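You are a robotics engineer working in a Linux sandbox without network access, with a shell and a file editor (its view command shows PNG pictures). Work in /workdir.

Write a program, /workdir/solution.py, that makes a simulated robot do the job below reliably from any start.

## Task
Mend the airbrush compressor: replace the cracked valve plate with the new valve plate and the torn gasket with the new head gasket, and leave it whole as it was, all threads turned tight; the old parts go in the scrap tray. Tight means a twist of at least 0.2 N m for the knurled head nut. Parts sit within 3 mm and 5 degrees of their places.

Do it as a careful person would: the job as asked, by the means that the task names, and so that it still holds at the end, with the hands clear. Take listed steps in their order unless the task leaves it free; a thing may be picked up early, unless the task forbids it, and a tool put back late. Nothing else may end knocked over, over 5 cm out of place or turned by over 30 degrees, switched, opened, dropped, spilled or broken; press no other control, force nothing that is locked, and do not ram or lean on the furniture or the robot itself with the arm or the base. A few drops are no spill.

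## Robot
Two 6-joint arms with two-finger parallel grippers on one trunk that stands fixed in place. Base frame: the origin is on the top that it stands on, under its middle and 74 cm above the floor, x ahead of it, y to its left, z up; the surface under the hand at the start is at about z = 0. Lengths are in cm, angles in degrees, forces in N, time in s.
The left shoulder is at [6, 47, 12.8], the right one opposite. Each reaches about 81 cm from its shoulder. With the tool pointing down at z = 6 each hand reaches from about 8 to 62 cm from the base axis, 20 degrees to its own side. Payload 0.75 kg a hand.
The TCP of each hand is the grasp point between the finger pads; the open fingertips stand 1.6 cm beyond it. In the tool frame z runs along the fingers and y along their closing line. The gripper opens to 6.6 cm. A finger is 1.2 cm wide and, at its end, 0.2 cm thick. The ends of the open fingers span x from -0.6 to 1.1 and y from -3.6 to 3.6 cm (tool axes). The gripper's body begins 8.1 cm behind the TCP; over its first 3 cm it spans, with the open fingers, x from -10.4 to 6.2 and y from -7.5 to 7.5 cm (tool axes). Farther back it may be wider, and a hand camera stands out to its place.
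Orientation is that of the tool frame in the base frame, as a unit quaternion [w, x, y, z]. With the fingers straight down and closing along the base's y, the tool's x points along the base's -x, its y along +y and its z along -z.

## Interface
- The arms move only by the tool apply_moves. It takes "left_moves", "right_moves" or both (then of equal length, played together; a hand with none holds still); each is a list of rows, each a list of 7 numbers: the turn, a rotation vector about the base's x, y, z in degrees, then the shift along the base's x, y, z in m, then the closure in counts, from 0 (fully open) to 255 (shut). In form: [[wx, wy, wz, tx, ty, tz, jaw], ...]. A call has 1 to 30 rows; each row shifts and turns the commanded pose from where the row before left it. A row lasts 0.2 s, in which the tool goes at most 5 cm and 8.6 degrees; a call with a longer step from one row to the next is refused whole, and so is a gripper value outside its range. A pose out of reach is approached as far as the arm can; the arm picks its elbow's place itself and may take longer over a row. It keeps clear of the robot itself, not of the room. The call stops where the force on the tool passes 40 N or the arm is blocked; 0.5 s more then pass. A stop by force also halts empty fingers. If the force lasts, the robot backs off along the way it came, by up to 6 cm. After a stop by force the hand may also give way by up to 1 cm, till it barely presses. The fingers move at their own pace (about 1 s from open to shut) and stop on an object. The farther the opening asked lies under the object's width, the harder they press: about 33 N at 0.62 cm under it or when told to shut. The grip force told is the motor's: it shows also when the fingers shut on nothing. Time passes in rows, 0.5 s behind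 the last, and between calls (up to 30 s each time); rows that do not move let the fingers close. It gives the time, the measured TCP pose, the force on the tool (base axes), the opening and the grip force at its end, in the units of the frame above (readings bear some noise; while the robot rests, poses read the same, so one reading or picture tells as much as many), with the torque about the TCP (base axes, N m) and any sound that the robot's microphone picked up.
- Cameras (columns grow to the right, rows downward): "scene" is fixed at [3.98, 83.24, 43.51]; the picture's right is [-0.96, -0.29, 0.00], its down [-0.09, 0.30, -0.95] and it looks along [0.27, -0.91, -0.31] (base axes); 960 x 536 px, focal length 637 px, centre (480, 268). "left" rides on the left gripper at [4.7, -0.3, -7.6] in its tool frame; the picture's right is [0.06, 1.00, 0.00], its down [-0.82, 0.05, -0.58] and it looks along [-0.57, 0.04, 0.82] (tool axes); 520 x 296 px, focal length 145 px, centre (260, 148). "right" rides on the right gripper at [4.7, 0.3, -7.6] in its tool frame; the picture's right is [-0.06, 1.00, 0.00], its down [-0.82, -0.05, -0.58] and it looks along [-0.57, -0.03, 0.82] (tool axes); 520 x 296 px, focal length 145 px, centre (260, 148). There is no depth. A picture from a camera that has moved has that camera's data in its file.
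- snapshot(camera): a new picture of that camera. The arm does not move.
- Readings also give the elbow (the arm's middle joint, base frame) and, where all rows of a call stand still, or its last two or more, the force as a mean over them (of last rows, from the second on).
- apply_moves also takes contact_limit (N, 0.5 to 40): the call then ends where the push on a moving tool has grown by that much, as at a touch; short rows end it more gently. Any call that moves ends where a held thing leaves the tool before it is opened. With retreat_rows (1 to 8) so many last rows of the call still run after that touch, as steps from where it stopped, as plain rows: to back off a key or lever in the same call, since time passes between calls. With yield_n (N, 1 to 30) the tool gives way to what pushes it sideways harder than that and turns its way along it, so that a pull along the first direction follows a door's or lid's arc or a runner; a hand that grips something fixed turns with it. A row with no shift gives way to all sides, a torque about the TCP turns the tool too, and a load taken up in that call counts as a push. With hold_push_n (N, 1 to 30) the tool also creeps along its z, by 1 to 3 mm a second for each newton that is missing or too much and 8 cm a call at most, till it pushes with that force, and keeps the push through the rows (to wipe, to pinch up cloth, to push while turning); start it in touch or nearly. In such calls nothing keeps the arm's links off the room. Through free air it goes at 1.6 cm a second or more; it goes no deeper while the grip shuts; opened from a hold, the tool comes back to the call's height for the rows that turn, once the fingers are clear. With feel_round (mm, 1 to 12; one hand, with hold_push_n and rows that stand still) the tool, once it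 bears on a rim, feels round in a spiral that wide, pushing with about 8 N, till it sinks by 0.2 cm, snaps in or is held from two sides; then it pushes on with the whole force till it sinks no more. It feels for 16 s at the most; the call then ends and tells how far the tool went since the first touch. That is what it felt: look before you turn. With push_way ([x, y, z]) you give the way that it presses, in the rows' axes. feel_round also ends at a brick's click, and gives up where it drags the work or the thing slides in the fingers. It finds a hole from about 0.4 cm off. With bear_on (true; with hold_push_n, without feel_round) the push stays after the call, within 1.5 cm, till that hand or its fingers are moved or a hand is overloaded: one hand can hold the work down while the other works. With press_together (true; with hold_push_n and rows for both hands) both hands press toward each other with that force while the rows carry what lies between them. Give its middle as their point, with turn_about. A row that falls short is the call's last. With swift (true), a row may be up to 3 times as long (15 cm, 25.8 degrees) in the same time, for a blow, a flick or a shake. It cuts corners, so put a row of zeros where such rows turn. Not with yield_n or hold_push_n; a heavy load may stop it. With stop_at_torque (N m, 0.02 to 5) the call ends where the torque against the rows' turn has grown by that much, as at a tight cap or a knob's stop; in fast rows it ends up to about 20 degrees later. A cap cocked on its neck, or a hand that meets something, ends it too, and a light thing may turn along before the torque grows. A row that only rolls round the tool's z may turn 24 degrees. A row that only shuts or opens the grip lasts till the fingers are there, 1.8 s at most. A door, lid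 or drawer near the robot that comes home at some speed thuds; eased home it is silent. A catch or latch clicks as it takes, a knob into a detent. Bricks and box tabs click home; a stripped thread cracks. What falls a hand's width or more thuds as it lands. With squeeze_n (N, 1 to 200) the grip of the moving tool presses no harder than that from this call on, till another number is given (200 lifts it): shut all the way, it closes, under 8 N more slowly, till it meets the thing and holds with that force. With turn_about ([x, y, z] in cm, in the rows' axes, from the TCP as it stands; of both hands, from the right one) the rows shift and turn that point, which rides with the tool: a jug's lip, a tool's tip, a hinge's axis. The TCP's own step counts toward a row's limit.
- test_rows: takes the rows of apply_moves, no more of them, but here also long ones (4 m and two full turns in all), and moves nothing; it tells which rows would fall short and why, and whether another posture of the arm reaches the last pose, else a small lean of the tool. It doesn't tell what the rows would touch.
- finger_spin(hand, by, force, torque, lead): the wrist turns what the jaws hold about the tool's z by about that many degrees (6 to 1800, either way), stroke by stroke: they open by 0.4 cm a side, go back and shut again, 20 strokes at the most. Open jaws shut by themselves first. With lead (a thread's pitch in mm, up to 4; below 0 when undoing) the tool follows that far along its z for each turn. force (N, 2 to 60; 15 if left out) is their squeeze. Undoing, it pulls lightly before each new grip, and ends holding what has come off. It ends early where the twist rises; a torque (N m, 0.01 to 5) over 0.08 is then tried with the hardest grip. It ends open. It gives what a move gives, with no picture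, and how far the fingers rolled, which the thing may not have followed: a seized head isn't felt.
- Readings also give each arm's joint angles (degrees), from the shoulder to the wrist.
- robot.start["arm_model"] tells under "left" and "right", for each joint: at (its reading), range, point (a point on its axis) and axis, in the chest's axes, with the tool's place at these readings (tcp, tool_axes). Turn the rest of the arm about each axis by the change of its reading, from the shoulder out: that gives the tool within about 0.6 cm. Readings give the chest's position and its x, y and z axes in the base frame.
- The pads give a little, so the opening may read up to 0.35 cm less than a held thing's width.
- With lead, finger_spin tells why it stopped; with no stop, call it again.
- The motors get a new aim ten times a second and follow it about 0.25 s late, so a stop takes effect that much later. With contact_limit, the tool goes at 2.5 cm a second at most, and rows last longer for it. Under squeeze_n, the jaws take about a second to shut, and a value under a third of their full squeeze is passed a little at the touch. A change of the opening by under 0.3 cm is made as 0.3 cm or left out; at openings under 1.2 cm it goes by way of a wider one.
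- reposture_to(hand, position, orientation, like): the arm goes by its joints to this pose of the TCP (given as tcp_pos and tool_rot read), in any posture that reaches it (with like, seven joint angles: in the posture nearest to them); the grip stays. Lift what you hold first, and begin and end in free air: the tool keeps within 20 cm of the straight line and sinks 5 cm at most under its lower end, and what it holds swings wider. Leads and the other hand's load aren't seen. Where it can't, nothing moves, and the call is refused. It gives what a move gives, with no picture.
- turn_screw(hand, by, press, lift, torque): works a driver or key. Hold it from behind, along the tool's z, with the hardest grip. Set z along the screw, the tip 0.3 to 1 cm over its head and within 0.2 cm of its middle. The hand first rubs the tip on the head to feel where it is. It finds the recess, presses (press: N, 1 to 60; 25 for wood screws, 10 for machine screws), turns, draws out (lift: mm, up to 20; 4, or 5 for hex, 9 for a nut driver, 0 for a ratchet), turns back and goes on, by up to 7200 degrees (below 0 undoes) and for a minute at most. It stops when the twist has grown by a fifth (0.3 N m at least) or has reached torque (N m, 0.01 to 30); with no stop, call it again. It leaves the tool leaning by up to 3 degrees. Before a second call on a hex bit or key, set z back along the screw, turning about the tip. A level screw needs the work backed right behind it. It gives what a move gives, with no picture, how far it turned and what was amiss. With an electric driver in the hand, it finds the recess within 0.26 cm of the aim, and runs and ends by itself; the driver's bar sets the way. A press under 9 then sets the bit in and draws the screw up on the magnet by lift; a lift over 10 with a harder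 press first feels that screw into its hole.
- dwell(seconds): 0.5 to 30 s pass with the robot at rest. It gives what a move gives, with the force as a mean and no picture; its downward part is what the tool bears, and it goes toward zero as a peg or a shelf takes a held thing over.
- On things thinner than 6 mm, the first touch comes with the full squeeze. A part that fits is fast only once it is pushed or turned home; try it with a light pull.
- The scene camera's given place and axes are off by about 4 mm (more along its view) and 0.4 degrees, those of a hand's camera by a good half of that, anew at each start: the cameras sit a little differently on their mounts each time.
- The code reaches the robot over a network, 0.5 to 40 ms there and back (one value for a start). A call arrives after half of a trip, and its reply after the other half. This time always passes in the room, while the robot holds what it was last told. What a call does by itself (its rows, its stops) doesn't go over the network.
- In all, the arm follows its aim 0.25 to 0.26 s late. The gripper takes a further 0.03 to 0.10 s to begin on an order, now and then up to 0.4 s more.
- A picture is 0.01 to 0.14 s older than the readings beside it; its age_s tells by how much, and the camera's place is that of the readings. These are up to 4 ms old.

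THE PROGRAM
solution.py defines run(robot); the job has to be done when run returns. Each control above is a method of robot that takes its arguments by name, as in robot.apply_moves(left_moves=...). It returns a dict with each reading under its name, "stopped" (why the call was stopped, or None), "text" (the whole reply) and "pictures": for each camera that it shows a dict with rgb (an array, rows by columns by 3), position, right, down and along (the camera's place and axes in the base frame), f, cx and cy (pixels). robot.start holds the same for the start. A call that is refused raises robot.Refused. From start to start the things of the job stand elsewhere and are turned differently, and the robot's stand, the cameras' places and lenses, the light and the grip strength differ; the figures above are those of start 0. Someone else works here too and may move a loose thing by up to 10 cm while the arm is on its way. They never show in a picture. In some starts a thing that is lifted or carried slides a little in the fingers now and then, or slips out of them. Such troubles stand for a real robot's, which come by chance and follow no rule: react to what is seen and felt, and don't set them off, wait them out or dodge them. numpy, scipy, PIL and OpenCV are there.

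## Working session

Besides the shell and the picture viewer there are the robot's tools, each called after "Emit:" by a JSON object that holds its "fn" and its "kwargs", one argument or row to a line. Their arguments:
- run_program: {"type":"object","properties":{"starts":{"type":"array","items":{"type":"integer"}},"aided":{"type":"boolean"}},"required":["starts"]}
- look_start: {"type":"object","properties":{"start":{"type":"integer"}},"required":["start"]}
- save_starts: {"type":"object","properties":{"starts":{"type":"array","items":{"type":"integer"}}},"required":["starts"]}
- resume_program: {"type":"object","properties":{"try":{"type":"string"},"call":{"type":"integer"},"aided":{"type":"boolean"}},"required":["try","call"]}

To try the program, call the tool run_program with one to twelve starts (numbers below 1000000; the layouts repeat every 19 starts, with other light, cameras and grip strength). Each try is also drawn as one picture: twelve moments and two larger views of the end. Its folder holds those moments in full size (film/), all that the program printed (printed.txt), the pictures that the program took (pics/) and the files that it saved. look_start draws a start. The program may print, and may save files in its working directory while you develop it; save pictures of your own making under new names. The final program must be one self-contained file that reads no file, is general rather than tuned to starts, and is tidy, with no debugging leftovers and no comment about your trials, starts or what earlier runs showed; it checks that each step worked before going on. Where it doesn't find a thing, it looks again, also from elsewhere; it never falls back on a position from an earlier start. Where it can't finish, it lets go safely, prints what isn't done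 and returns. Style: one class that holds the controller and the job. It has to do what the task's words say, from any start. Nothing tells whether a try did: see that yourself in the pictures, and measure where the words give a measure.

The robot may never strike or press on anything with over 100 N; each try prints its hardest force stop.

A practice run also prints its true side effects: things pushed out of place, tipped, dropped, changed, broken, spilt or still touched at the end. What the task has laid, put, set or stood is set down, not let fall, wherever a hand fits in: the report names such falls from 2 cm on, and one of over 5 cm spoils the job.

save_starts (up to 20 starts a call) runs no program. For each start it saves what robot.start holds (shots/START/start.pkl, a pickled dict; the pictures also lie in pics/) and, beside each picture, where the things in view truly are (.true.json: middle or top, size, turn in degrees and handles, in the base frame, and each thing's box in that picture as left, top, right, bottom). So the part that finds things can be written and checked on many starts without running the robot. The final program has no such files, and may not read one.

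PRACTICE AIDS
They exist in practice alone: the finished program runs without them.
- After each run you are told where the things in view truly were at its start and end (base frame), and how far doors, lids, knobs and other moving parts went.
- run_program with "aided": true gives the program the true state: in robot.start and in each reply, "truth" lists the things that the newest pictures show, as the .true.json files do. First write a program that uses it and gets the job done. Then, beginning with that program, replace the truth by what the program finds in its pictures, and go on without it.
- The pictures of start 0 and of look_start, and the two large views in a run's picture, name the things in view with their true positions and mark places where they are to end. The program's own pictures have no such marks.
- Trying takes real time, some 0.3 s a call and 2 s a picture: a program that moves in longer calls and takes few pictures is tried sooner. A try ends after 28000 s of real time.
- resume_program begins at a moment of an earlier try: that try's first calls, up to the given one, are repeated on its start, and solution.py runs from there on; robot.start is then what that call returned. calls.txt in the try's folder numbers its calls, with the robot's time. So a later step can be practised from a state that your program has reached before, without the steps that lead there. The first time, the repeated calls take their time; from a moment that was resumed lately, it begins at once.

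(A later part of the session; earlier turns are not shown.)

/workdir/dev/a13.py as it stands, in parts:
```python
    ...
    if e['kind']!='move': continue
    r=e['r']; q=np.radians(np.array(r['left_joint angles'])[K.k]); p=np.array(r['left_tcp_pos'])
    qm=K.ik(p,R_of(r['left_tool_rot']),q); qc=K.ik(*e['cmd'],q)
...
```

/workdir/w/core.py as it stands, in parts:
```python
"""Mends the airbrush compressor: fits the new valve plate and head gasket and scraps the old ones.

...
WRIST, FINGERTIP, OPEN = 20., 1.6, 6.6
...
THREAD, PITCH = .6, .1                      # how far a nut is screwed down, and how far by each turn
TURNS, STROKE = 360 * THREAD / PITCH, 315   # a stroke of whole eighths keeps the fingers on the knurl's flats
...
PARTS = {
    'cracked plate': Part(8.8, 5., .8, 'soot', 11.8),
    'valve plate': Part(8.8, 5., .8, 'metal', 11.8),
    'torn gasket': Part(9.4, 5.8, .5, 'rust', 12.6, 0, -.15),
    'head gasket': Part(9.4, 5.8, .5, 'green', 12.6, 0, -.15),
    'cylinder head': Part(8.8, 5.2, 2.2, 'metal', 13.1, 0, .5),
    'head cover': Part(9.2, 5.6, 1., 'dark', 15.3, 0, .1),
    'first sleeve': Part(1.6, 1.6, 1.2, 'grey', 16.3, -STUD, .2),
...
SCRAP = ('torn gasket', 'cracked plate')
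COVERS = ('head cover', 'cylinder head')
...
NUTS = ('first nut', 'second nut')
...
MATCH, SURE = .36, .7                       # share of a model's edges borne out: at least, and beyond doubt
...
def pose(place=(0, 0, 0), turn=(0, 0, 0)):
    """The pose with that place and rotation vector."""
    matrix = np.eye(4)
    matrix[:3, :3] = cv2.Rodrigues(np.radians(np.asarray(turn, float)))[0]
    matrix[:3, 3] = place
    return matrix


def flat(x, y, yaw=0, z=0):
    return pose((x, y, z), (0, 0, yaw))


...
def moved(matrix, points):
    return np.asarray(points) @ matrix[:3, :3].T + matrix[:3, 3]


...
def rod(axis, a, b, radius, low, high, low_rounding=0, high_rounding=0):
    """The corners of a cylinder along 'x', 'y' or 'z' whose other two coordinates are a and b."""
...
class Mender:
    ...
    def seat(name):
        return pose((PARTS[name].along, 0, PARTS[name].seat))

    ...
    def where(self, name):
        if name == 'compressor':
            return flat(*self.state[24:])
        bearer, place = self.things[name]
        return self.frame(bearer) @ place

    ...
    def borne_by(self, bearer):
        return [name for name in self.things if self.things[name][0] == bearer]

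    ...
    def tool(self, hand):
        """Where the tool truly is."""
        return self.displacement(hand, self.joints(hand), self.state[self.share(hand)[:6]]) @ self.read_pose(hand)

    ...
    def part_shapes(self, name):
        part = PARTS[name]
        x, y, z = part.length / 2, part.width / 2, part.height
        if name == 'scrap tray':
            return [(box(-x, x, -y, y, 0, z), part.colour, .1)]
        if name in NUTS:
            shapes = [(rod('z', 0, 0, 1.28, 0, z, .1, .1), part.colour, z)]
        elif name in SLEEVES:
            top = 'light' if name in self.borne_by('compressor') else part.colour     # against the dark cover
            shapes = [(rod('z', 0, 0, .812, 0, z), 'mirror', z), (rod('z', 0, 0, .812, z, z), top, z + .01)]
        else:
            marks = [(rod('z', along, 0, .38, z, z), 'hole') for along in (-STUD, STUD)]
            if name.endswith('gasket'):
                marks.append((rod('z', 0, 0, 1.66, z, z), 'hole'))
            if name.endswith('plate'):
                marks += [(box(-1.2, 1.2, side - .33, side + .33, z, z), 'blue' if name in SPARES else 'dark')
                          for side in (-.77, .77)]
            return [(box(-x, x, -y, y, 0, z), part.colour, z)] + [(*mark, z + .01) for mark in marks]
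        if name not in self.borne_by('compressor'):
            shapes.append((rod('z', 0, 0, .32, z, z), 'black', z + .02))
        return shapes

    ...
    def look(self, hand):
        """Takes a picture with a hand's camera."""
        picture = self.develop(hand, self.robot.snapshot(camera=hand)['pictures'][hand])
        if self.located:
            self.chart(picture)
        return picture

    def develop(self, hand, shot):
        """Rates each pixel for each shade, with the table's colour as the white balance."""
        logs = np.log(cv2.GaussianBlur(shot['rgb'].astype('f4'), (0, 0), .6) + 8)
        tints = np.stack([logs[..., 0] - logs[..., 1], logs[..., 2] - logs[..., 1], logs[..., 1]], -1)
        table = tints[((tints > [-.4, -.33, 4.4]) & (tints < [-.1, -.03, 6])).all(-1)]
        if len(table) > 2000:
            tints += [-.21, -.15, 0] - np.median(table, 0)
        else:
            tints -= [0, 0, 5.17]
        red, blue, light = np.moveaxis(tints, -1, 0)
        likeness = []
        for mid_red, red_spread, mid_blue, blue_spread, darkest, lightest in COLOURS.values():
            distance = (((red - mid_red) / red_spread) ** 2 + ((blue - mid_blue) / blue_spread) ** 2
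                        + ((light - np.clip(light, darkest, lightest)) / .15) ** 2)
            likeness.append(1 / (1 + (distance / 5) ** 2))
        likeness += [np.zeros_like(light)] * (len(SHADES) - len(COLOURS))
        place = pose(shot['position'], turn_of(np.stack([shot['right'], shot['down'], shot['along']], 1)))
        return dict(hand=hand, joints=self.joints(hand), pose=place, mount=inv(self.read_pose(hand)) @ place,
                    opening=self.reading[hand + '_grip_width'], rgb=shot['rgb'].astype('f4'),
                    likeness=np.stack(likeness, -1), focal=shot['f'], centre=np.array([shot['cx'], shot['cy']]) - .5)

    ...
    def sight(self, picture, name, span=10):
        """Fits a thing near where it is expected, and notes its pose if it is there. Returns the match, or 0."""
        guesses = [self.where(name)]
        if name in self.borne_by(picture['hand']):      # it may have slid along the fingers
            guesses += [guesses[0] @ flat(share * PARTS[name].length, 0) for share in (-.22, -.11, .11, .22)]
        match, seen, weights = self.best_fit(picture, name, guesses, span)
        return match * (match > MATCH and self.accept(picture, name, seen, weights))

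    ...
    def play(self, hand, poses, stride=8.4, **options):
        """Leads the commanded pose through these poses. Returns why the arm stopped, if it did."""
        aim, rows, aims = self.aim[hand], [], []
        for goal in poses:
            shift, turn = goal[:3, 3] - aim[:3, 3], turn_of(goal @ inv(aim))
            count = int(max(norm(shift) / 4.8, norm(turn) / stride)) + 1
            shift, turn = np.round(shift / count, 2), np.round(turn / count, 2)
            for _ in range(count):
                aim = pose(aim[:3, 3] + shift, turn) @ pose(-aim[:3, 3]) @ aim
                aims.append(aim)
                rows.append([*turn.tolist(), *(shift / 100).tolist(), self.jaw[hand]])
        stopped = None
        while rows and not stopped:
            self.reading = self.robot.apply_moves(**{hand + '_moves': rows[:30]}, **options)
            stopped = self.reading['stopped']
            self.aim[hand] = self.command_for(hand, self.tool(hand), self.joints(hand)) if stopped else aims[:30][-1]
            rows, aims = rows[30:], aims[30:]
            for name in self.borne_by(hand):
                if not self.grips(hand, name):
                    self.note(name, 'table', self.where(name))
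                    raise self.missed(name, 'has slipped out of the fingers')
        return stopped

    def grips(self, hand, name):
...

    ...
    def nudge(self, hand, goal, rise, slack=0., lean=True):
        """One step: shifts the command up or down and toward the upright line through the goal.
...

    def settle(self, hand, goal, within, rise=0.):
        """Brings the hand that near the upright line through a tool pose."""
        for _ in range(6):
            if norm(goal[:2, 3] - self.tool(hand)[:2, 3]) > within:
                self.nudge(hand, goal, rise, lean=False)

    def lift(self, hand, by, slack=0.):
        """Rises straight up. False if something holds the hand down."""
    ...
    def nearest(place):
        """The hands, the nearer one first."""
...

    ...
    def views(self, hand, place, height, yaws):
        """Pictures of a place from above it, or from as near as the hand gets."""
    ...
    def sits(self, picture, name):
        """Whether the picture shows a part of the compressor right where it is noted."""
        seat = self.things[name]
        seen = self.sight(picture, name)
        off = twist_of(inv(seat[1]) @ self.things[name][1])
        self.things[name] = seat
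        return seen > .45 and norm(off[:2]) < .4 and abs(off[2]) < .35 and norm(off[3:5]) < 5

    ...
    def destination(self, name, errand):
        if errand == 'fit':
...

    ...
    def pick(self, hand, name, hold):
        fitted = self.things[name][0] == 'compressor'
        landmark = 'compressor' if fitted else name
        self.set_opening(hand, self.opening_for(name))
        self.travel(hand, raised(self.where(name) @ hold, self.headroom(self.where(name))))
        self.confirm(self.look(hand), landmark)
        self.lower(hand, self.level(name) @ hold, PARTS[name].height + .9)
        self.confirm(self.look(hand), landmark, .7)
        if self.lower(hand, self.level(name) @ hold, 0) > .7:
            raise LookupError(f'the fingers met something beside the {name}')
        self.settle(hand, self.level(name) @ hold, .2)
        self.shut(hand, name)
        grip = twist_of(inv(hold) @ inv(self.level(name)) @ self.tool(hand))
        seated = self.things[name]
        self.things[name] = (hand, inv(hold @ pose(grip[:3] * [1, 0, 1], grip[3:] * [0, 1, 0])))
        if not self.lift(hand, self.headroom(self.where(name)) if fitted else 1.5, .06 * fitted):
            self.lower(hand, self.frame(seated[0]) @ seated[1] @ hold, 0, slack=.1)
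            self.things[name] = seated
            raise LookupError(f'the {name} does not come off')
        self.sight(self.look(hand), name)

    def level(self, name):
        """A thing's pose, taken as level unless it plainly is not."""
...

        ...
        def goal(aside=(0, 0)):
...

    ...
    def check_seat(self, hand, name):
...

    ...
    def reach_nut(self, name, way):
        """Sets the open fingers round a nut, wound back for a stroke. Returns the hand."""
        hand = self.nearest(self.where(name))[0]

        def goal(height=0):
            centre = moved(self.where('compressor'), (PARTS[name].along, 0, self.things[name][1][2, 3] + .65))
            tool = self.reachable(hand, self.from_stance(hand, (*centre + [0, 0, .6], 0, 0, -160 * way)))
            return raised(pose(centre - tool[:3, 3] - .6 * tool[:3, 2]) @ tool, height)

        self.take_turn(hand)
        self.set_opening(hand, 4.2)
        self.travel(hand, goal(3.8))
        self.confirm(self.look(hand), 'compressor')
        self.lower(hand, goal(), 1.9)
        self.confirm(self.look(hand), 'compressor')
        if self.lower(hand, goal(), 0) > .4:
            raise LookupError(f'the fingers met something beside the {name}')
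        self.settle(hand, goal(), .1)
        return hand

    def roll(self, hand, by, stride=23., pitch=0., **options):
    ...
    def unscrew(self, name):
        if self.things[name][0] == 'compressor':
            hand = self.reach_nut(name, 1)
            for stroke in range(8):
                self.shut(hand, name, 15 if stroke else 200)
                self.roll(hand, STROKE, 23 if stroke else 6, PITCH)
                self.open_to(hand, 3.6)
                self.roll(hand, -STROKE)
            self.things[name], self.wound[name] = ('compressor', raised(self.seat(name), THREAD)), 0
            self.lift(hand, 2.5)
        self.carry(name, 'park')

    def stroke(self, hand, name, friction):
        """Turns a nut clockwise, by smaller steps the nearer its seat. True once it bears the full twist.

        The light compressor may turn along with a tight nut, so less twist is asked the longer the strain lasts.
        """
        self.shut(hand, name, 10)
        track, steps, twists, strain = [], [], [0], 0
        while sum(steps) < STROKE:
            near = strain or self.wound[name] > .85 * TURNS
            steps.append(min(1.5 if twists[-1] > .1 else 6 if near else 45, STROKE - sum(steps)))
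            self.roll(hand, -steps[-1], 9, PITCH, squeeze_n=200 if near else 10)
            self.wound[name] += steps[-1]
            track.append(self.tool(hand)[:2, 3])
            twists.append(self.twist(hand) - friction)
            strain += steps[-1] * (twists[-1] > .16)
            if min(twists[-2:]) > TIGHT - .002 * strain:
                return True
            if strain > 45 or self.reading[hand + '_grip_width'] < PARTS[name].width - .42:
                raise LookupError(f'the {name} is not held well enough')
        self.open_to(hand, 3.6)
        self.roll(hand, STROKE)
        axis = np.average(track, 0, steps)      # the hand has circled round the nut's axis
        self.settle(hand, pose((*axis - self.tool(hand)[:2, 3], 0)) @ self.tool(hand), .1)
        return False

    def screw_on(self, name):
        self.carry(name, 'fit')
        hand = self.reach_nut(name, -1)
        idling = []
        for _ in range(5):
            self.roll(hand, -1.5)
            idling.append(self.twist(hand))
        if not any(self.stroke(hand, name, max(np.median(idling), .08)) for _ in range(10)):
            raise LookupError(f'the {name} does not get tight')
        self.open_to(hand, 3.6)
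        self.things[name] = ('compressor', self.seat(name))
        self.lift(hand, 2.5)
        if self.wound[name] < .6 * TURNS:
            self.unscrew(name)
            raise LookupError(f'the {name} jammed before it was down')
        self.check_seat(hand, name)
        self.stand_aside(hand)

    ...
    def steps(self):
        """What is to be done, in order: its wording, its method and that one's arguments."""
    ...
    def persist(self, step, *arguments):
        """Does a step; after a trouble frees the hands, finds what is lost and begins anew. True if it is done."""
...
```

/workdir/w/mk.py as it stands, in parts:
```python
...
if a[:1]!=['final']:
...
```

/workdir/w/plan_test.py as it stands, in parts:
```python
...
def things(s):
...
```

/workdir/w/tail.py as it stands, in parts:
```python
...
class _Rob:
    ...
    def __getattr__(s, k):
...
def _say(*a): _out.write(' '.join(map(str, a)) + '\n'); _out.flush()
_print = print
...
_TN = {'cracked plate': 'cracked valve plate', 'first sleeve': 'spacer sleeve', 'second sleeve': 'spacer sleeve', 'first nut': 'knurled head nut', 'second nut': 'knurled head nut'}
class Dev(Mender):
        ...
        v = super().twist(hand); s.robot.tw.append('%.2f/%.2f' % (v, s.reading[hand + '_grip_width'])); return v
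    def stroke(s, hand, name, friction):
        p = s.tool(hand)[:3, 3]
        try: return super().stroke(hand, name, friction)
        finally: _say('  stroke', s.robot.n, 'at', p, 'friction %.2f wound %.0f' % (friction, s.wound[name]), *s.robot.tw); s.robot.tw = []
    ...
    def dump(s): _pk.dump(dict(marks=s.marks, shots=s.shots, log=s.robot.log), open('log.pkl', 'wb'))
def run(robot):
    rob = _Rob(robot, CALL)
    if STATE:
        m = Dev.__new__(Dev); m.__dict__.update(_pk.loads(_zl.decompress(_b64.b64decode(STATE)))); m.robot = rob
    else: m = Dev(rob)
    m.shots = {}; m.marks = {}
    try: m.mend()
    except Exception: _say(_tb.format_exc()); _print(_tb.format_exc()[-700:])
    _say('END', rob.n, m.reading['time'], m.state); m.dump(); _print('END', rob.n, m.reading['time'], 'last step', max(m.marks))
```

```bash
cd /workdir/w; python3 - <<'E'
s=open('core.py').read()
def rep(a,b):
    global s
    assert s.count(a)==1,(a,s.count(a)); s=s.replace(a,b)
rep("rod('z', 0, 0, 1.28, 0, z, .1, .1)","rod('z', 0, 0, 1.27, 0, z, .1, .1)")
rep('''    def settle(self, hand, goal, within, rise=0.):
        """Brings the hand that near the upright line through a tool pose."""
        for _ in range(6):
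            if norm(goal[:2, 3] - self.tool(hand)[:2, 3]) > within:
                self.nudge(hand, goal, rise, lean=False)
''','''    def settle(self, hand, goal, within, rise=None):
        """Brings the hand that near a tool pose or, rising by given steps, that near the upright line through it."""
        for _ in range(7):
            miss = goal[:3, 3] - self.tool(hand)[:3, 3]
            if norm(miss * [1, 1, .45 * (rise is None)]) > within:
                self.nudge(hand, goal, .7 * miss[2] if rise is None else rise, lean=False)
''')
rep("self.settle(hand, self.level(name) @ hold, .2)","self.settle(hand, self.level(name) @ hold, .2, 0)")
rep("        return seen > .45 and norm","        return seen > (MATCH if name in NUTS else .45) and norm")
rep('''        """Sets the open fingers round a nut, wound back for a stroke. Returns the hand."""''','''        """Sets the open fingers round a nut, wound back for a stroke. Returns the hand and the TCP's height."""''')
rep('''            centre = moved(self.where('compressor'), (PARTS[name].along, 0, self.things[name][1][2, 3] + .65))
''','''            bottom = self.things[name][1][2, 3] - PITCH * self.wound[name] / 360
            centre = moved(self.where('compressor'), (PARTS[name].along, 0, bottom + .65))
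''')
rep('''        self.settle(hand, goal(), .1)
        return hand
''','''        self.settle(hand, goal(), .12)
        return hand, goal()[2, 3]
''')
rep("            hand = self.reach_nut(name, 1)\n","            hand, _ = self.reach_nut(name, 1)\n")
rep("    def stroke(self, hand, name, friction):","    def stroke(self, hand, name, friction, summit):")
rep('''        axis = np.average(track, 0, steps)      # the hand has circled round the nut's axis
        self.settle(hand, pose((*axis - self.tool(hand)[:2, 3], 0)) @ self.tool(hand), .1)
''','''        goal = self.tool(hand)                  # the hand has circled round the nut's axis
        goal[:3, 3] = *np.average(track, 0, steps), summit - min(PITCH * self.wound[name] / 360, THREAD)
        self.settle(hand, goal, .12)
''')
rep('''        hand = self.reach_nut(name, -1)
        idling = []
''','''        hand, height = self.reach_nut(name, -1)
        summit, idling = height + PITCH * self.wound[name] / 360, []
''')
rep("max(np.median(idling), .08)) for _ in range(10))","max(np.median(idling), .08), summit) for _ in range(10))")
rep('''        self.things[name] = ('compressor', self.seat(name))
        self.lift(hand, 2.5)
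        if self.wound[name] < .6 * TURNS:
            self.unscrew(name)
            raise LookupError(f'the {name} jammed before it was down')
        self.check_seat(hand, name)
''','''        self.lift(hand, 2.5)
        if self.wound[name] < .6 * TURNS:
            self.unscrew(name)
            raise LookupError(f'the {name} jammed before it was down')
        self.things[name], self.wound[name] = ('compressor', self.seat(name)), 0
        self.sight(self.look(hand), 'compressor')
''')
open('core.py','w').write(s)
t=open('tail.py').read()
t=t.replace("def stroke(s, hand, name, friction):","def stroke(s, hand, name, friction, *a):").replace("super().stroke(hand, name, friction)","super().stroke(hand, name, friction, *a)")
open('tail.py','w').write(t)
E
cat > drop.py <<'E'

# ---- experiment: let parts go at a random time after lifting and note how they land
class Skip(Exception): pass
class Slipper(_Rob):
    due = None
    def apply_moves(s, **kw):
        call = _Rob.__getattr__(s, 'apply_moves'); m = s.m
        key = [k for k in kw if k.endswith('_moves')][0]; hand = key[:-6]; held = m.borne_by(hand); rows = kw[key]
        if s.due is not None and held:
            k = max(0, int((s.due - m.reading['time']) / .2))
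            if k < len(rows):
                s.due = None; jaw = int(255 * max(0, 1 - (PARTS[held[0]].width + .8) / OPEN))
                rows = (rows + [[0] * 7] * 3)[:k + 3]; rows = rows[:k] + [[*r[:6], jaw] for r in rows[k:]]
                r = call(**{key: rows[:30]}); m.reading = r; m.dropped = (held[0], m.where(held[0]), hand)
                r = dict(call(**{key: [[0] * 6 + [255]]})); r['stopped'] = 'the held thing left the tool'
                if m.__class__.grips(type('X', (), dict(reading=r))(), hand, held[0]): r[hand + '_grip_width'] = 0.; _say('REGRIPPED')
                return r
        return call(**kw)
class Drop(Dev):
    def pick(s, hand, name, hold):
        s.arm = (name, s.things[name][0] == 'compressor', s.phase) not in s.done; s.key = (name, s.things[name][0] == 'compressor', s.phase)
        s.arm &= not any(k[0] == name and k[2] == s.phase for k in s.done); s.arm &= s.rng.random() < SHARE
        super().pick(hand, name, hold)
    def shut(s, hand, name, *a):
        super().shut(hand, name, *a)
        if getattr(s, 'arm', 0):
            s.arm = False; s.done.add(s.key); s.robot.due = s.reading['time'] + s.rng.uniform(*((3, 12) if s.key[1] else (2, 9)))
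    def let_go(s, *a):
        s.robot.due = None; super().let_go(*a)
    def truth_of(s, name):
        others = [moved(s.where(n), (0, 0, PARTS[n].height / 2)) for n in s.things if n != name and _TN.get(n, n) == _TN.get(name, name)] + s.old
        return [t for t in s.robot.truth if t['name'] == _TN.get(name, name) and not any(norm(np.subtract(t['centre'], c)) < 1.1 for c in others)]
    def retrieve(s, name):
        if getattr(s, 'dropped', None):
            name, at, hand = s.dropped; s.dropped = None; s.robot.dwell(seconds=3); C = s.where('compressor')
            s.robot.snapshot(camera='scene'); T = s.truth_of(name)
            if not T:
                for p in s.views(hand, at, 26, (0, 90, -90)):
                    T = s.truth_of(name)
                    if T: break
            t = T[0] if T else None; n0 = s.robot.n
            if t:
                c = moved(inv(C), t['centre']); seat = s.destination(name, 'fit')
                home = norm(np.array(t['centre']) - moved(seat, (0, 0, PARTS[name].height / 2))) < .8 and t['tilt'] < 5
                plain = t['tilt'] < 3 and t['centre'][2] < PARTS[name].height / 2 + .2
                if COLLECT and not home and 0 < t['centre'][0] < 50:
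                    place = flat(*t['centre'][:2])
                    for p in s.views(s.nearest(place)[0], place, max(16, t['centre'][2] + 7), (0, 70, -70)): pass
                line = ('DROP', n0, s.robot.n, name, '|', 'home' if home else 'plain' if plain else 'ODD', 'from', moved(inv(C), at[:3, 3]), 'to', c, 'tilt', t['tilt'], 'yaw', t['yaw'], t['centre'])
            else: line = ('DROP', n0, s.robot.n, name, '|', 'UNSEEN from', moved(inv(C), at[:3, 3]))
            _say(*line); s.dump()
            if COLLECT and not (t and (home or plain)):
                if t: s.old.append(np.array(t['centre']))
                raise Skip(name)
        super().retrieve(name)
def run(robot):
    rob = Slipper(robot, 0); m = rob.m = Drop(rob); m.shots = {}; m.marks = {}; m.old = []; m.done = set()
    m.rng = np.random.default_rng(SEED + int(abs(sum(robot.start['left_joint angles']) * 1000)))
    gone = []
    try:
        for k, st in enumerate(m.steps()):
            m.phase = k > 8; name = st[2] if len(st) > 2 else None
            if name in gone: continue
            if COLLECT and name in NUTS and k > 8: st = (st[0], m.carry, name, 'fit')
            try: ok = m.persist(*st[1:])
            except Skip: ok = None
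            if not ok:
                _say('GONE', name, ok); _print('GONE', name, ok) if ok is False else 0
                if not COLLECT or name is None or m.borne_by('left') + m.borne_by('right'): break
                gone.append(name); m.things.pop(name, None); m.lost.clear()
                if name in ('valve plate', 'head gasket', 'cylinder head', 'head cover') and k > 8 or name in COVERS:
                    for n in PARTS:
                        if PARTS[n].seat > PARTS[name].seat and n not in SCRAP and n not in NUTS: PARTS[n] = PARTS[n]._replace(seat=PARTS[n].seat - PARTS[name].height)
    except Exception: _say(_tb.format_exc()); _print(_tb.format_exc()[-500:])
    m.dump(); _print('END', rob.n, 'last step', k, 'gone', gone)
E
python3 mk.py; (cat drop.py; echo "COLLECT,SHARE,SEED=True,1,1"; echo "print=lambda *a:_say('>>',*a)") >> ../solution.py; python3 -c "compile(open('/workdir/solution.py').read(),'s','exec')"
```

```text
(no output)
```

Emit:
{"fn": "run_program", "kwargs": {
  "starts": [20,21,23,24,27,28,30,32,34,37],
  "aided": true
}}

```text
start 20: the program ran to its end; ended at 1495 s after 965 calls; force stops 9, the hardest at 64 N; side effects: cp nut1 on the floor; picture: runs/024_start20/film.png
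truly, at the start (base frame, cm): airbrush compressor middle [22.2, -2.4, 9.5], turned -121.0 degrees; valve plate middle [28.2, 26.9, 2.0], turned -80.0 degrees; head gasket middle [37.6, 28.5, 1.9], turned -80.0 degrees; cylinder head middle [23.5, -3.1, 14.2], turned -121.0 degrees; head cover middle [23.5, -3.1, 15.9], turned -121.0 degrees; knurled head nut middle [25.0, -0.5, 18.1], turned -121.0 degrees; knurled head nut middle [21.9, -5.8, 18.1], turned -121.0 degrees; cracked valve plate middle [23.5, -3.1, 12.2], turned -121.0 degrees; torn gasket middle [23.5, -3.1, 12.8], turned -121.0 degrees; scrap tray inside top [33.6, -28.1, 0.4], turned -87.0 degrees; scrap tray middle [33.6, -28.1, 1.3], turned -87.0 degrees; spares board middle [32.9, 27.7, 0.8], turned -80.0 degrees
truly, at the end (base frame, cm): airbrush compressor middle [22.1, -2.4, 9.5], turned -121.0 degrees; valve plate middle [26.9, 21.4, 1.5], turned -80.0 degrees; head gasket middle [35.4, 16.3, 0.7], turned 54.0 degrees; cylinder head middle [23.4, -3.2, 12.9], turned -120.0 degrees; head cover middle [23.4, -3.2, 14.6], turned -121.0 degrees; spacer sleeve middle [15.6, -9.2, 0.7], turned 97.0 degrees; spacer sleeve middle [13.5, -21.3, 0.7], turned -87.0 degrees; knurled head nut middle [25.0, -49.9, 1.2], turned -44.0 degrees; knurled head nut middle [6.9, -44.2, -73.3], turned -123.0 degrees; cracked valve plate middle [36.5, -28.2, 0.8], turned -88.0 degrees; torn gasket middle [30.1, -28.4, 0.7], turned -87.0 degrees; scrap tray inside top [33.2, -28.1, 0.4], turned -87.0 degrees; spares board middle [32.7, 27.7, 0.8], turned -80.0 degrees; scrap tray middle [33.2, -28.1, 1.3], turned -87.0 degrees; compressor leaflet middle [63.0, -2.9, 13.3], turned -90.0 degrees; polishing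 cloth middle [33.8, -52.4, 1.7], its own corners [[34.7, -53.3, 0.1], [39.2, -43.8, 0.1], [36.4, -45.2, 3.4], [26.4, -65.6, 0.1]], 26% lying open
GONE first nut False
GONE first sleeve False
GONE second nut False
END 965 last step 16 gone ['first nut', 'second sleeve', 'valve plate', 'head gasket', 'head cover', 'first sleeve', 'second nut']

start 21: the program ran to its end; ended at 1327 s after 1075 calls; force stops 0; side effects: none; picture: runs/024_start21/film.png
truly, at the start (base frame, cm): airbrush compressor middle [24.9, 0.2, 9.5], turned -126.0 degrees; valve plate middle [28.2, 25.5, 2.0], turned -84.0 degrees; head gasket middle [37.7, 26.4, 1.9], turned -84.0 degrees; cylinder head middle [26.2, -0.7, 14.2], turned -126.0 degrees; head cover middle [26.2, -0.7, 15.9], turned -126.0 degrees; spacer sleeve middle [28.0, 1.8, 16.9], turned -126.0 degrees; spacer sleeve middle [24.4, -3.2, 16.9], turned -126.0 degrees; knurled head nut middle [28.0, 1.8, 18.1], turned -126.0 degrees; knurled head nut middle [24.4, -3.2, 18.1], turned -126.0 degrees; cracked valve plate middle [26.2, -0.7, 12.2], turned -126.0 degrees; torn gasket middle [26.2, -0.7, 12.8], turned -126.0 degrees; scrap tray inside top [30.9, -28.4, 0.4], turned -78.0 degrees; scrap tray middle [30.9, -28.4, 1.3], turned -78.0 degrees; spares board middle [32.9, 26.0, 0.8], turned -84.0 degrees; compressor leaflet middle [61.1, -2.1, 13.3], turned -92.0 degrees
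truly, at the end (base frame, cm): airbrush compressor middle [24.9, 0.2, 9.5], turned -126.0 degrees; valve plate middle [27.8, 14.5, 0.8], turned -133.0 degrees; head gasket middle [33.7, -14.4, 2.5], turned 177.0 degrees; cylinder head middle [33.1, -13.0, 1.1], turned -81.0 degrees; head cover middle [26.2, -0.7, 12.4], turned -125.0 degrees; spacer sleeve middle [21.7, 4.3, 0.7], turned 158.0 degrees; spacer sleeve middle [-1.3, -24.3, 0.6], turned -145.0 degrees; knurled head nut middle [27.9, 1.8, 18.7], turned 5.0 degrees; knurled head nut middle [28.7, -31.3, 1.6], turned -9.0 degrees; cracked valve plate middle [34.0, -27.9, 0.8], turned -77.0 degrees; torn gasket middle [27.1, -29.5, 0.7], turned -78.0 degrees; scrap tray inside top [30.4, -28.6, 0.4], turned -78.0 degrees; scrap tray middle [30.4, -28.6, 1.3], turned -78.0 degrees; polishing cloth middle [33.8, -52.4, 1.7], its own corners [[34.7, -53.3, 0.1], [39.2, -43.8, 0.1], [36.4, -45.2, 3.4], [26.4, -65.6, 0.1]], 26% lying open; spares board middle [32.7, 26.1, 0.8], turned -84.0 degrees; compressor leaflet middle [61.1, -2.1, 13.3], turned -92.0 degrees
GONE second sleeve False
GONE cylinder head False
END 1075 last step 16 gone ['second sleeve', 'valve plate', 'head gasket', 'cylinder head', 'first sleeve', 'second nut']

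start 23: the program ran to its end; ended at 1158 s after 932 calls; force stops 0; side effects: none; picture: runs/024_start23/film.png
truly, at the start (base frame, cm): airbrush compressor middle [37.6, -6.1, 9.5], turned -96.0 degrees; valve plate middle [28.2, 21.4, 2.0], turned -103.0 degrees; head gasket middle [37.5, 19.3, 1.9], turned -103.0 degrees; cylinder head middle [39.1, -6.3, 14.2], turned -96.0 degrees; head cover middle [39.1, -6.3, 15.9], turned -96.0 degrees; spacer sleeve middle [39.4, -3.2, 16.9], turned -96.0 degrees; spacer sleeve middle [38.7, -9.4, 16.9], turned -96.0 degrees; knurled head nut middle [39.4, -3.2, 18.1], turned -96.0 degrees; knurled head nut middle [38.7, -9.4, 18.1], turned -96.0 degrees; cracked valve plate middle [39.1, -6.3, 12.2], turned -96.0 degrees; torn gasket middle [39.1, -6.3, 12.8], turned -96.0 degrees; scrap tray inside top [29.7, -32.2, 0.4], turned -94.0 degrees; scrap tray middle [29.7, -32.2, 1.3], turned -94.0 degrees; spares board middle [32.9, 20.4, 0.8], turned -103.0 degrees
truly, at the end (base frame, cm): 
GONE first nut False
GONE second sleeve False
END 932 last step 16 gone ['first nut', 'first sleeve', 'second sleeve', 'cylinder head', 'head gasket', 'second nut']

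start 24: the program ran to its end; ended at 1264 s after 824 calls; force stops 0; side effects: none; picture: runs/024_start24/film.png
truly, at the start (base frame, cm): airbrush compressor middle [30.3, 2.8, 9.5], turned -125.0 degrees; valve plate middle [29.3, 27.1, 2.0], turned -85.0 degrees; head gasket middle [38.9, 27.9, 1.9], turned -85.0 degrees; cylinder head middle [31.5, 1.9, 14.2], turned -125.0 degrees; head cover middle [31.5, 1.9, 15.9], turned -125.0 degrees; spacer sleeve middle [33.3, 4.4, 16.9], turned -125.0 degrees; spacer sleeve middle [29.7, -0.6, 16.9], turned -125.0 degrees; knurled head nut middle [33.3, 4.4, 18.1], turned -125.0 degrees; knurled head nut middle [29.7, -0.6, 18.1], turned -125.0 degrees; cracked valve plate middle [31.5, 1.9, 12.2], turned -125.0 degrees; torn gasket middle [31.5, 1.9, 12.8], turned -125.0 degrees; scrap tray inside top [34.9, -29.4, 0.4], turned -101.0 degrees; spares board middle [34.1, 27.5, 0.8], turned -85.0 degrees; scrap tray middle [34.9, -29.4, 1.3], turned -101.0 degrees; compressor leaflet middle [62.0, 1.7, 13.3], turned -90.0 degrees
truly, at the end (base frame, cm): airbrush compressor middle [30.3, 2.8, 9.5], turned -125.0 degrees; valve plate middle [14.1, 4.8, 0.4], turned 164.0 degrees; head gasket middle [36.1, 16.5, 0.7], turned -116.0 degrees; cylinder head middle [31.5, 1.9, 14.2], turned -125.0 degrees; head cover middle [31.6, 1.9, 15.9], turned -125.0 degrees; spacer sleeve middle [21.1, 18.9, 0.7], turned -178.0 degrees; spacer sleeve middle [16.2, -22.7, 0.7], turned 147.0 degrees; knurled head nut middle [17.7, 2.6, 1.5], turned 25.0 degrees; knurled head nut middle [19.3, -19.0, 1.2], turned 85.0 degrees; cracked valve plate middle [31.5, 1.9, 12.2], turned -125.0 degrees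; torn gasket middle [31.5, 1.9, 12.9], turned -125.0 degrees; scrap tray inside top [34.9, -29.4, 0.4], turned -101.0 degrees; scrap tray middle [34.9, -29.4, 1.3], turned -101.0 degrees; spares board middle [33.8, 27.7, 0.8], turned -85.0 degrees; polishing cloth middle [33.8, -52.4, 1.7], its own corners [[34.7, -53.3, 0.1], [39.2, -43.8, 0.1], [36.4, -45.2, 3.4], [26.4, -65.6, 0.1]], 26% lying open
GONE head cover False
GONE cylinder head False
GONE torn gasket False
GONE cracked plate False
END 824 last step 16 gone ['first sleeve', 'second sleeve', 'head cover', 'cylinder head', 'torn gasket', 'cracked plate', 'valve plate', 'head gasket', 'first nut', 'second nut']

start 27: the program ran to its end; ended at 1287 s after 995 calls; force stops 0; side effects: none; picture: runs/024_start27/film.png
truly, at the start (base frame, cm): airbrush compressor middle [22.9, 0.8, 9.5], turned -111.0 degrees; valve plate middle [27.8, 28.4, 2.0], turned -101.0 degrees; head gasket middle [37.2, 26.6, 1.9], turned -101.0 degrees; cylinder head middle [24.3, 0.3, 14.2], turned -111.0 degrees; head cover middle [24.3, 0.3, 15.9], turned -111.0 degrees; spacer sleeve middle [25.4, 3.2, 16.9], turned -111.0 degrees; spacer sleeve middle [23.2, -2.6, 16.9], turned -111.0 degrees; knurled head nut middle [25.4, 3.2, 18.1], turned -111.0 degrees; knurled head nut middle [23.2, -2.6, 18.1], turned -111.0 degrees; cracked valve plate middle [24.3, 0.3, 12.2], turned -111.0 degrees; torn gasket middle [24.3, 0.3, 12.8], turned -111.0 degrees; scrap tray inside top [34.8, -29.7, 0.4], turned -83.0 degrees; spares board middle [32.5, 27.5, 0.8], turned -101.0 degrees; scrap tray middle [34.8, -29.7, 1.3], turned -83.0 degrees; compressor leaflet middle [62.7, -2.8, 13.3], turned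 -91.0 degrees
truly, at the end (base frame, cm): 
END 995 last step 16 gone ['second nut', 'second sleeve', 'valve plate', 'head gasket', 'first sleeve', 'first nut']

start 28: the program ran to its end; ended at 1298 s after 975 calls; force stops 0; side effects: cp sleeve1 on the floor; picture: runs/024_start28/film.png
truly, at the start (base frame, cm): airbrush compressor middle [26.3, 4.9, 9.5], turned -63.0 degrees; valve plate middle [29.1, 30.1, 2.0], turned -91.0 degrees; head gasket middle [38.7, 29.9, 1.9], turned -91.0 degrees; cylinder head middle [27.7, 5.6, 14.2], turned -63.0 degrees; head cover middle [27.7, 5.6, 15.9], turned -63.0 degrees; spacer sleeve middle [26.3, 8.4, 16.9], turned -63.0 degrees; spacer sleeve middle [29.1, 2.9, 16.9], turned -63.0 degrees; knurled head nut middle [26.3, 8.4, 18.1], turned -63.0 degrees; knurled head nut middle [29.1, 2.9, 18.1], turned -63.0 degrees; cracked valve plate middle [27.7, 5.6, 12.2], turned -63.0 degrees; torn gasket middle [27.7, 5.6, 12.8], turned -63.0 degrees; scrap tray inside top [33.8, -24.6, 0.4], turned -79.0 degrees; polishing cloth middle [33.8, -47.4, 1.7], its own corners [[34.6, -48.3, 0.1], [39.1, -38.9, 0.1], [36.4, -40.2, 3.4], [26.4, -60.6, 0.1]], 26% lying open; spares board middle [33.9, 30.0, 0.8], turned -91.0 degrees; scrap tray middle [33.8, -24.6, 1.3], turned -79.0 degrees; folded t-shirt middle [14.1, -75.3, 3.1], turned -89.0 degrees
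truly, at the end (base frame, cm): airbrush compressor middle [26.3, 4.9, 9.5], turned -63.0 degrees; valve plate middle [27.6, 5.7, 12.2], turned -63.0 degrees; head gasket middle [38.7, 30.0, 1.9], turned -89.0 degrees; cylinder head middle [7.0, 15.0, 2.3], turned -42.0 degrees; head cover middle [14.8, 21.1, 0.6], turned -169.0 degrees; spacer sleeve middle [15.9, 26.0, 0.6], turned -23.0 degrees; knurled head nut middle [26.3, 8.4, 18.7], turned 158.0 degrees; knurled head nut middle [8.8, 17.5, 1.2], turned 149.0 degrees; cracked valve plate middle [29.8, -25.6, 0.8], turned 101.0 degrees; torn gasket middle [36.5, -24.2, 0.7], turned 101.0 degrees; scrap tray inside top [33.5, -24.7, 0.4], turned -80.0 degrees; polishing cloth middle [33.8, -47.4, 1.7], its own corners [[34.6, -48.3, 0.1], [39.1, -38.9, 0.1], [36.4, -40.2, 3.4], [26.4, -60.6, 0.1]], 26% lying open; spares board middle [33.5, 30.2, 0.8], turned -90.0 degrees; scrap tray middle [33.5, -24.7, 1.3], turned -80.0 degrees; compressor leaflet middle [63.5, 3.2, 13.3], turned -92.0 degrees; folded t-shirt middle [14.1, -75.3, 3.1], turned -89.0 degrees
GONE first sleeve False
END 975 last step 16 gone ['second nut', 'first sleeve', 'second sleeve', 'head cover', 'valve plate', 'head gasket', 'cylinder head']

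start 30: the program ran to its end; ended at 1075 s after 819 calls; force stops 0; side effects: none; picture: runs/024_start30/film.png
truly, at the start (base frame, cm): airbrush compressor middle [25.4, 0.9, 9.5], turned -52.0 degrees; valve plate middle [29.4, 28.8, 2.0], turned -106.0 degrees; head gasket middle [38.6, 26.1, 1.9], turned -106.0 degrees; cylinder head middle [26.5, 1.8, 14.2], turned -52.0 degrees; head cover middle [26.5, 1.8, 15.9], turned -52.0 degrees; spacer sleeve middle [24.6, 4.3, 16.9], turned -52.0 degrees; spacer sleeve middle [28.5, -0.6, 16.9], turned -52.0 degrees; knurled head nut middle [24.6, 4.3, 18.1], turned -52.0 degrees; knurled head nut middle [28.5, -0.6, 18.1], turned -52.0 degrees; cracked valve plate middle [26.5, 1.8, 12.2], turned -52.0 degrees; torn gasket middle [26.5, 1.8, 12.8], turned -52.0 degrees; scrap tray inside top [31.4, -30.0, 0.4], turned -101.0 degrees; scrap tray middle [31.4, -30.0, 1.3], turned -101.0 degrees; spares board middle [34.0, 27.5, 0.8], turned -106.0 degrees; compressor leaflet middle [60.6, -1.1, 13.3], turned -84.0 degrees
truly, at the end (base frame, cm): airbrush compressor middle [25.4, 0.9, 9.5], turned -52.0 degrees; valve plate middle [29.3, 29.0, 2.0], turned -106.0 degrees; head gasket middle [38.4, 26.3, 1.9], turned -106.0 degrees; cylinder head middle [21.3, 22.9, 1.5], turned -80.0 degrees; head cover middle [26.6, 1.8, 12.4], turned -52.0 degrees; spacer sleeve middle [5.5, 1.3, 0.7], turned 43.0 degrees; spacer sleeve middle [14.4, -12.1, 0.7], turned -14.0 degrees; knurled head nut middle [24.1, 48.5, 0.7], turned 129.0 degrees; knurled head nut middle [20.8, -16.0, 0.7], turned -77.0 degrees; cracked valve plate middle [28.4, -29.6, 0.8], turned 79.0 degrees; torn gasket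 middle [34.6, -30.9, 0.7], turned 77.0 degrees; scrap tray inside top [31.8, -30.1, 0.4], turned -101.0 degrees; polishing cloth middle [33.8, -52.4, 1.7], its own corners [[34.7, -53.3, 0.1], [39.2, -43.8, 0.1], [36.4, -45.2, 3.4], [26.4, -65.6, 0.1]], 26% lying open; scrap tray middle [31.8, -30.1, 1.3], turned -101.0 degrees; spares board middle [33.8, 27.6, 0.8], turned -106.0 degrees; compressor leaflet middle [60.6, -1.1, 13.3], turned -84.0 degrees
GONE first nut False
END 819 last step 16 gone ['first nut', 'second nut', 'first sleeve', 'second sleeve', 'valve plate', 'head gasket', 'cylinder head']

start 32: the program ran to its end; ended at 1804 s after 1377 calls; force stops 0; side effects: cp sleeve1 is still touched; picture: runs/024_start32/film.png
truly, at the start (base frame, cm): airbrush compressor middle [36.9, -4.4, 9.5], turned -96.0 degrees; valve plate middle [27.8, 20.6, 2.0], turned -98.0 degrees; head gasket middle [37.3, 19.2, 1.9], turned -98.0 degrees; cylinder head middle [38.4, -4.6, 14.2], turned -96.0 degrees; head cover middle [38.4, -4.6, 15.9], turned -96.0 degrees; knurled head nut middle [38.7, -1.5, 18.1], turned -96.0 degrees; knurled head nut middle [38.1, -7.7, 18.1], turned -96.0 degrees; cracked valve plate middle [38.4, -4.6, 12.2], turned -96.0 degrees; torn gasket middle [38.4, -4.6, 12.8], turned -96.0 degrees; scrap tray inside top [34.1, -32.4, 0.4], turned -104.0 degrees; scrap tray middle [34.1, -32.4, 1.3], turned -104.0 degrees; spares board middle [32.5, 19.9, 0.8], turned -98.0 degrees; compressor leaflet middle [60.6, -6.6, 13.3], turned -94.0 degrees
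truly, at the end (base frame, cm): airbrush compressor middle [37.6, -2.5, 9.5], turned -114.0 degrees; valve plate middle [27.9, 20.8, 2.0], turned -97.0 degrees; head gasket middle [37.3, 19.2, 1.9], turned -98.0 degrees; cylinder head middle [39.0, -3.1, 14.2], turned -114.0 degrees; head cover middle [39.0, -3.2, 15.9], turned -114.0 degrees; spacer sleeve middle [23.7, -7.7, 0.6], turned -55.0 degrees; spacer sleeve middle [37.7, -6.0, 17.6], turned -106.0 degrees; knurled head nut middle [17.9, -16.0, 0.7], turned 157.0 degrees; knurled head nut middle [20.8, -23.6, 0.7], turned -119.0 degrees; cracked valve plate middle [39.0, -3.1, 12.2], turned -114.0 degrees; torn gasket middle [39.0, -3.1, 12.9], turned -114.0 degrees; scrap tray inside top [34.1, -32.4, 0.4], turned -104.0 degrees; compressor leaflet middle [63.0, -8.2, 13.3], turned -97.0 degrees; scrap tray middle [34.1, -32.4, 1.3], turned -104.0 degrees; spares board middle [32.3, 20.1, 0.8], turned -98.0 degrees
GONE cylinder head False
GONE torn gasket False
GONE cracked plate False
GONE head cover False
GONE second sleeve False
END 1377 last step 14 gone ['first sleeve', 'cylinder head', 'torn gasket', 'cracked plate', 'valve plate', 'head gasket', 'head cover']

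start 34: the program ran to its end; ended at 1754 s after 1516 calls; force stops 0; side effects: cp head is still touched; cp old gasket was dropped, not set down; picture: runs/024_start34/film.png
truly, at the start (base frame, cm): airbrush compressor middle [30.3, 6.1, 9.5], turned -34.0 degrees; valve plate middle [27.2, 31.2, 2.0], turned -76.0 degrees; head gasket middle [36.5, 33.5, 1.9], turned -76.0 degrees; cylinder head middle [31.1, 7.4, 14.2], turned -34.0 degrees; head cover middle [31.1, 7.4, 15.9], turned -34.0 degrees; spacer sleeve middle [28.5, 9.1, 16.9], turned -34.0 degrees; spacer sleeve middle [33.7, 5.6, 16.9], turned -34.0 degrees; knurled head nut middle [28.5, 9.1, 18.1], turned -34.0 degrees; knurled head nut middle [33.7, 5.6, 18.1], turned -34.0 degrees; cracked valve plate middle [31.1, 7.4, 12.2], turned -34.0 degrees; torn gasket middle [31.1, 7.4, 12.8], turned -34.0 degrees; scrap tray inside top [31.8, -24.3, 0.4], turned -110.0 degrees; polishing cloth middle [33.8, -47.4, 1.7], its own corners [[34.6, -48.3, 0.1], [39.1, -38.9, 0.1], [36.4, -40.2, 3.4], [26.4, -60.6, 0.1]], 26% lying open; spares board middle [31.8, 32.4, 0.8], turned -76.0 degrees; scrap tray middle [31.8, -24.3, 1.3], turned -110.0 degrees; compressor leaflet middle [60.9, 5.2, 13.3], turned -90.0 degrees
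truly, at the end (base frame, cm): airbrush compressor middle [30.2, 6.2, 9.5], turned -34.0 degrees; valve plate middle [35.7, 16.3, 1.7], turned -35.0 degrees; head gasket middle [31.1, 7.3, 13.4], turned -33.0 degrees; cylinder head middle [31.1, 7.5, 15.0], turned -34.0 degrees; head cover middle [39.2, 19.6, 0.6], turned 11.0 degrees; spacer sleeve middle [41.7, 19.3, 1.7], turned -32.0 degrees; spacer sleeve middle [19.2, 22.6, 0.7], turned -70.0 degrees; knurled head nut middle [40.3, 15.1, 1.2], turned 18.0 degrees; knurled head nut middle [12.6, 18.0, 1.2], turned -2.0 degrees; cracked valve plate middle [31.0, 7.5, 12.2], turned -34.0 degrees; torn gasket middle [31.0, 7.4, 12.9], turned -33.0 degrees; scrap tray inside top [31.8, -24.3, 0.4], turned -110.0 degrees; polishing cloth middle [33.8, -47.4, 1.7], its own corners [[34.6, -48.3, 0.1], [39.1, -38.9, 0.1], [36.4, -40.2, 3.4], [26.4, -60.6, 0.1]], 26% lying open; spares board middle [31.5, 32.5, 0.8], turned -76.0 degrees; compressor leaflet middle [60.9, 5.2, 13.3], turned -90.0 degrees; scrap tray middle [31.8, -24.3, 1.3], turned -110.0 degrees
GONE torn gasket False
GONE cracked plate False
GONE cylinder head False
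END 1516 last step 11 gone ['first nut', 'second nut', 'second sleeve', 'torn gasket', 'cracked plate', 'valve plate', 'head gasket']

start 37: the program ran to its end; ended at 2724 s after 2594 calls; force stops 0; side effects: cp sleeve1 is still touched; cp gasket is still touched; picture: runs/024_start37/film.png
truly, at the start (base frame, cm): airbrush compressor middle [27.0, 7.5, 9.5], turned -98.0 degrees; valve plate middle [29.4, 32.2, 2.0], turned -88.0 degrees; head gasket middle [39.0, 32.6, 1.9], turned -88.0 degrees; cylinder head middle [28.5, 7.3, 14.2], turned -98.0 degrees; head cover middle [28.5, 7.3, 15.9], turned -98.0 degrees; spacer sleeve middle [28.9, 10.3, 16.9], turned -98.0 degrees; spacer sleeve middle [28.1, 4.2, 16.9], turned -98.0 degrees; knurled head nut middle [28.9, 10.3, 18.1], turned -98.0 degrees; knurled head nut middle [28.1, 4.2, 18.1], turned -98.0 degrees; cracked valve plate middle [28.5, 7.3, 12.2], turned -98.0 degrees; torn gasket middle [28.5, 7.3, 12.8], turned -98.0 degrees; scrap tray inside top [31.3, -24.2, 0.4], turned -118.0 degrees; polishing cloth middle [33.8, -47.4, 1.7], its own corners [[34.6, -48.3, 0.1], [39.1, -38.9, 0.1], [36.4, -40.2, 3.4], [26.4, -60.6, 0.1]], 26% lying open; spares board middle [34.2, 32.4, 0.8], turned -88.0 degrees; scrap tray middle [31.3, -24.2, 1.3], turned -118.0 degrees; compressor leaflet middle [62.4, 6.1, 13.3], turned -88.0 degrees
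truly, at the end (base frame, cm): airbrush compressor middle [27.0, 7.6, 9.5], turned -97.0 degrees; valve plate middle [17.9, 5.3, 0.4], turned -155.0 degrees; head gasket middle [4.6, 6.1, 2.7], turned -72.0 degrees; head cover middle [28.6, 8.1, 19.6], turned -98.0 degrees; spacer sleeve middle [28.4, 4.6, 22.2], turned -130.0 degrees; knurled head nut middle [15.5, 17.6, 1.2], turned -164.0 degrees; knurled head nut middle [20.2, 21.7, 0.7], turned -96.0 degrees; cracked valve plate middle [28.4, 7.5, 12.2], turned -97.0 degrees; torn gasket middle [28.4, 7.4, 12.9], turned -98.0 degrees; scrap tray inside top [31.3, -24.2, 0.4], turned -118.0 degrees; polishing cloth middle [33.8, -47.4, 1.7], its own corners [[34.6, -48.3, 0.1], [39.1, -38.9, 0.1], [36.4, -40.2, 3.4], [26.4, -60.6, 0.1]], 26% lying open; scrap tray middle [31.3, -24.2, 1.3], turned -118.0 degrees; spares board middle [33.9, 32.5, 0.8], turned -88.0 degrees; compressor leaflet middle [62.4, 6.1, 13.3], turned -88.0 degrees; folded t-shirt middle [14.1, -75.3, 3.1], turned -89.0 degrees; folded t-shirt middle [14.9, -74.8, 1.0], turned -91.0 degrees
GONE cracked plate False
GONE cylinder head False
GONE second sleeve False
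END 2594 last step 14 gone ['first nut', 'first sleeve', 'torn gasket', 'cracked plate', 'valve plate', 'head gasket', 'cylinder head', 'head cover']
```

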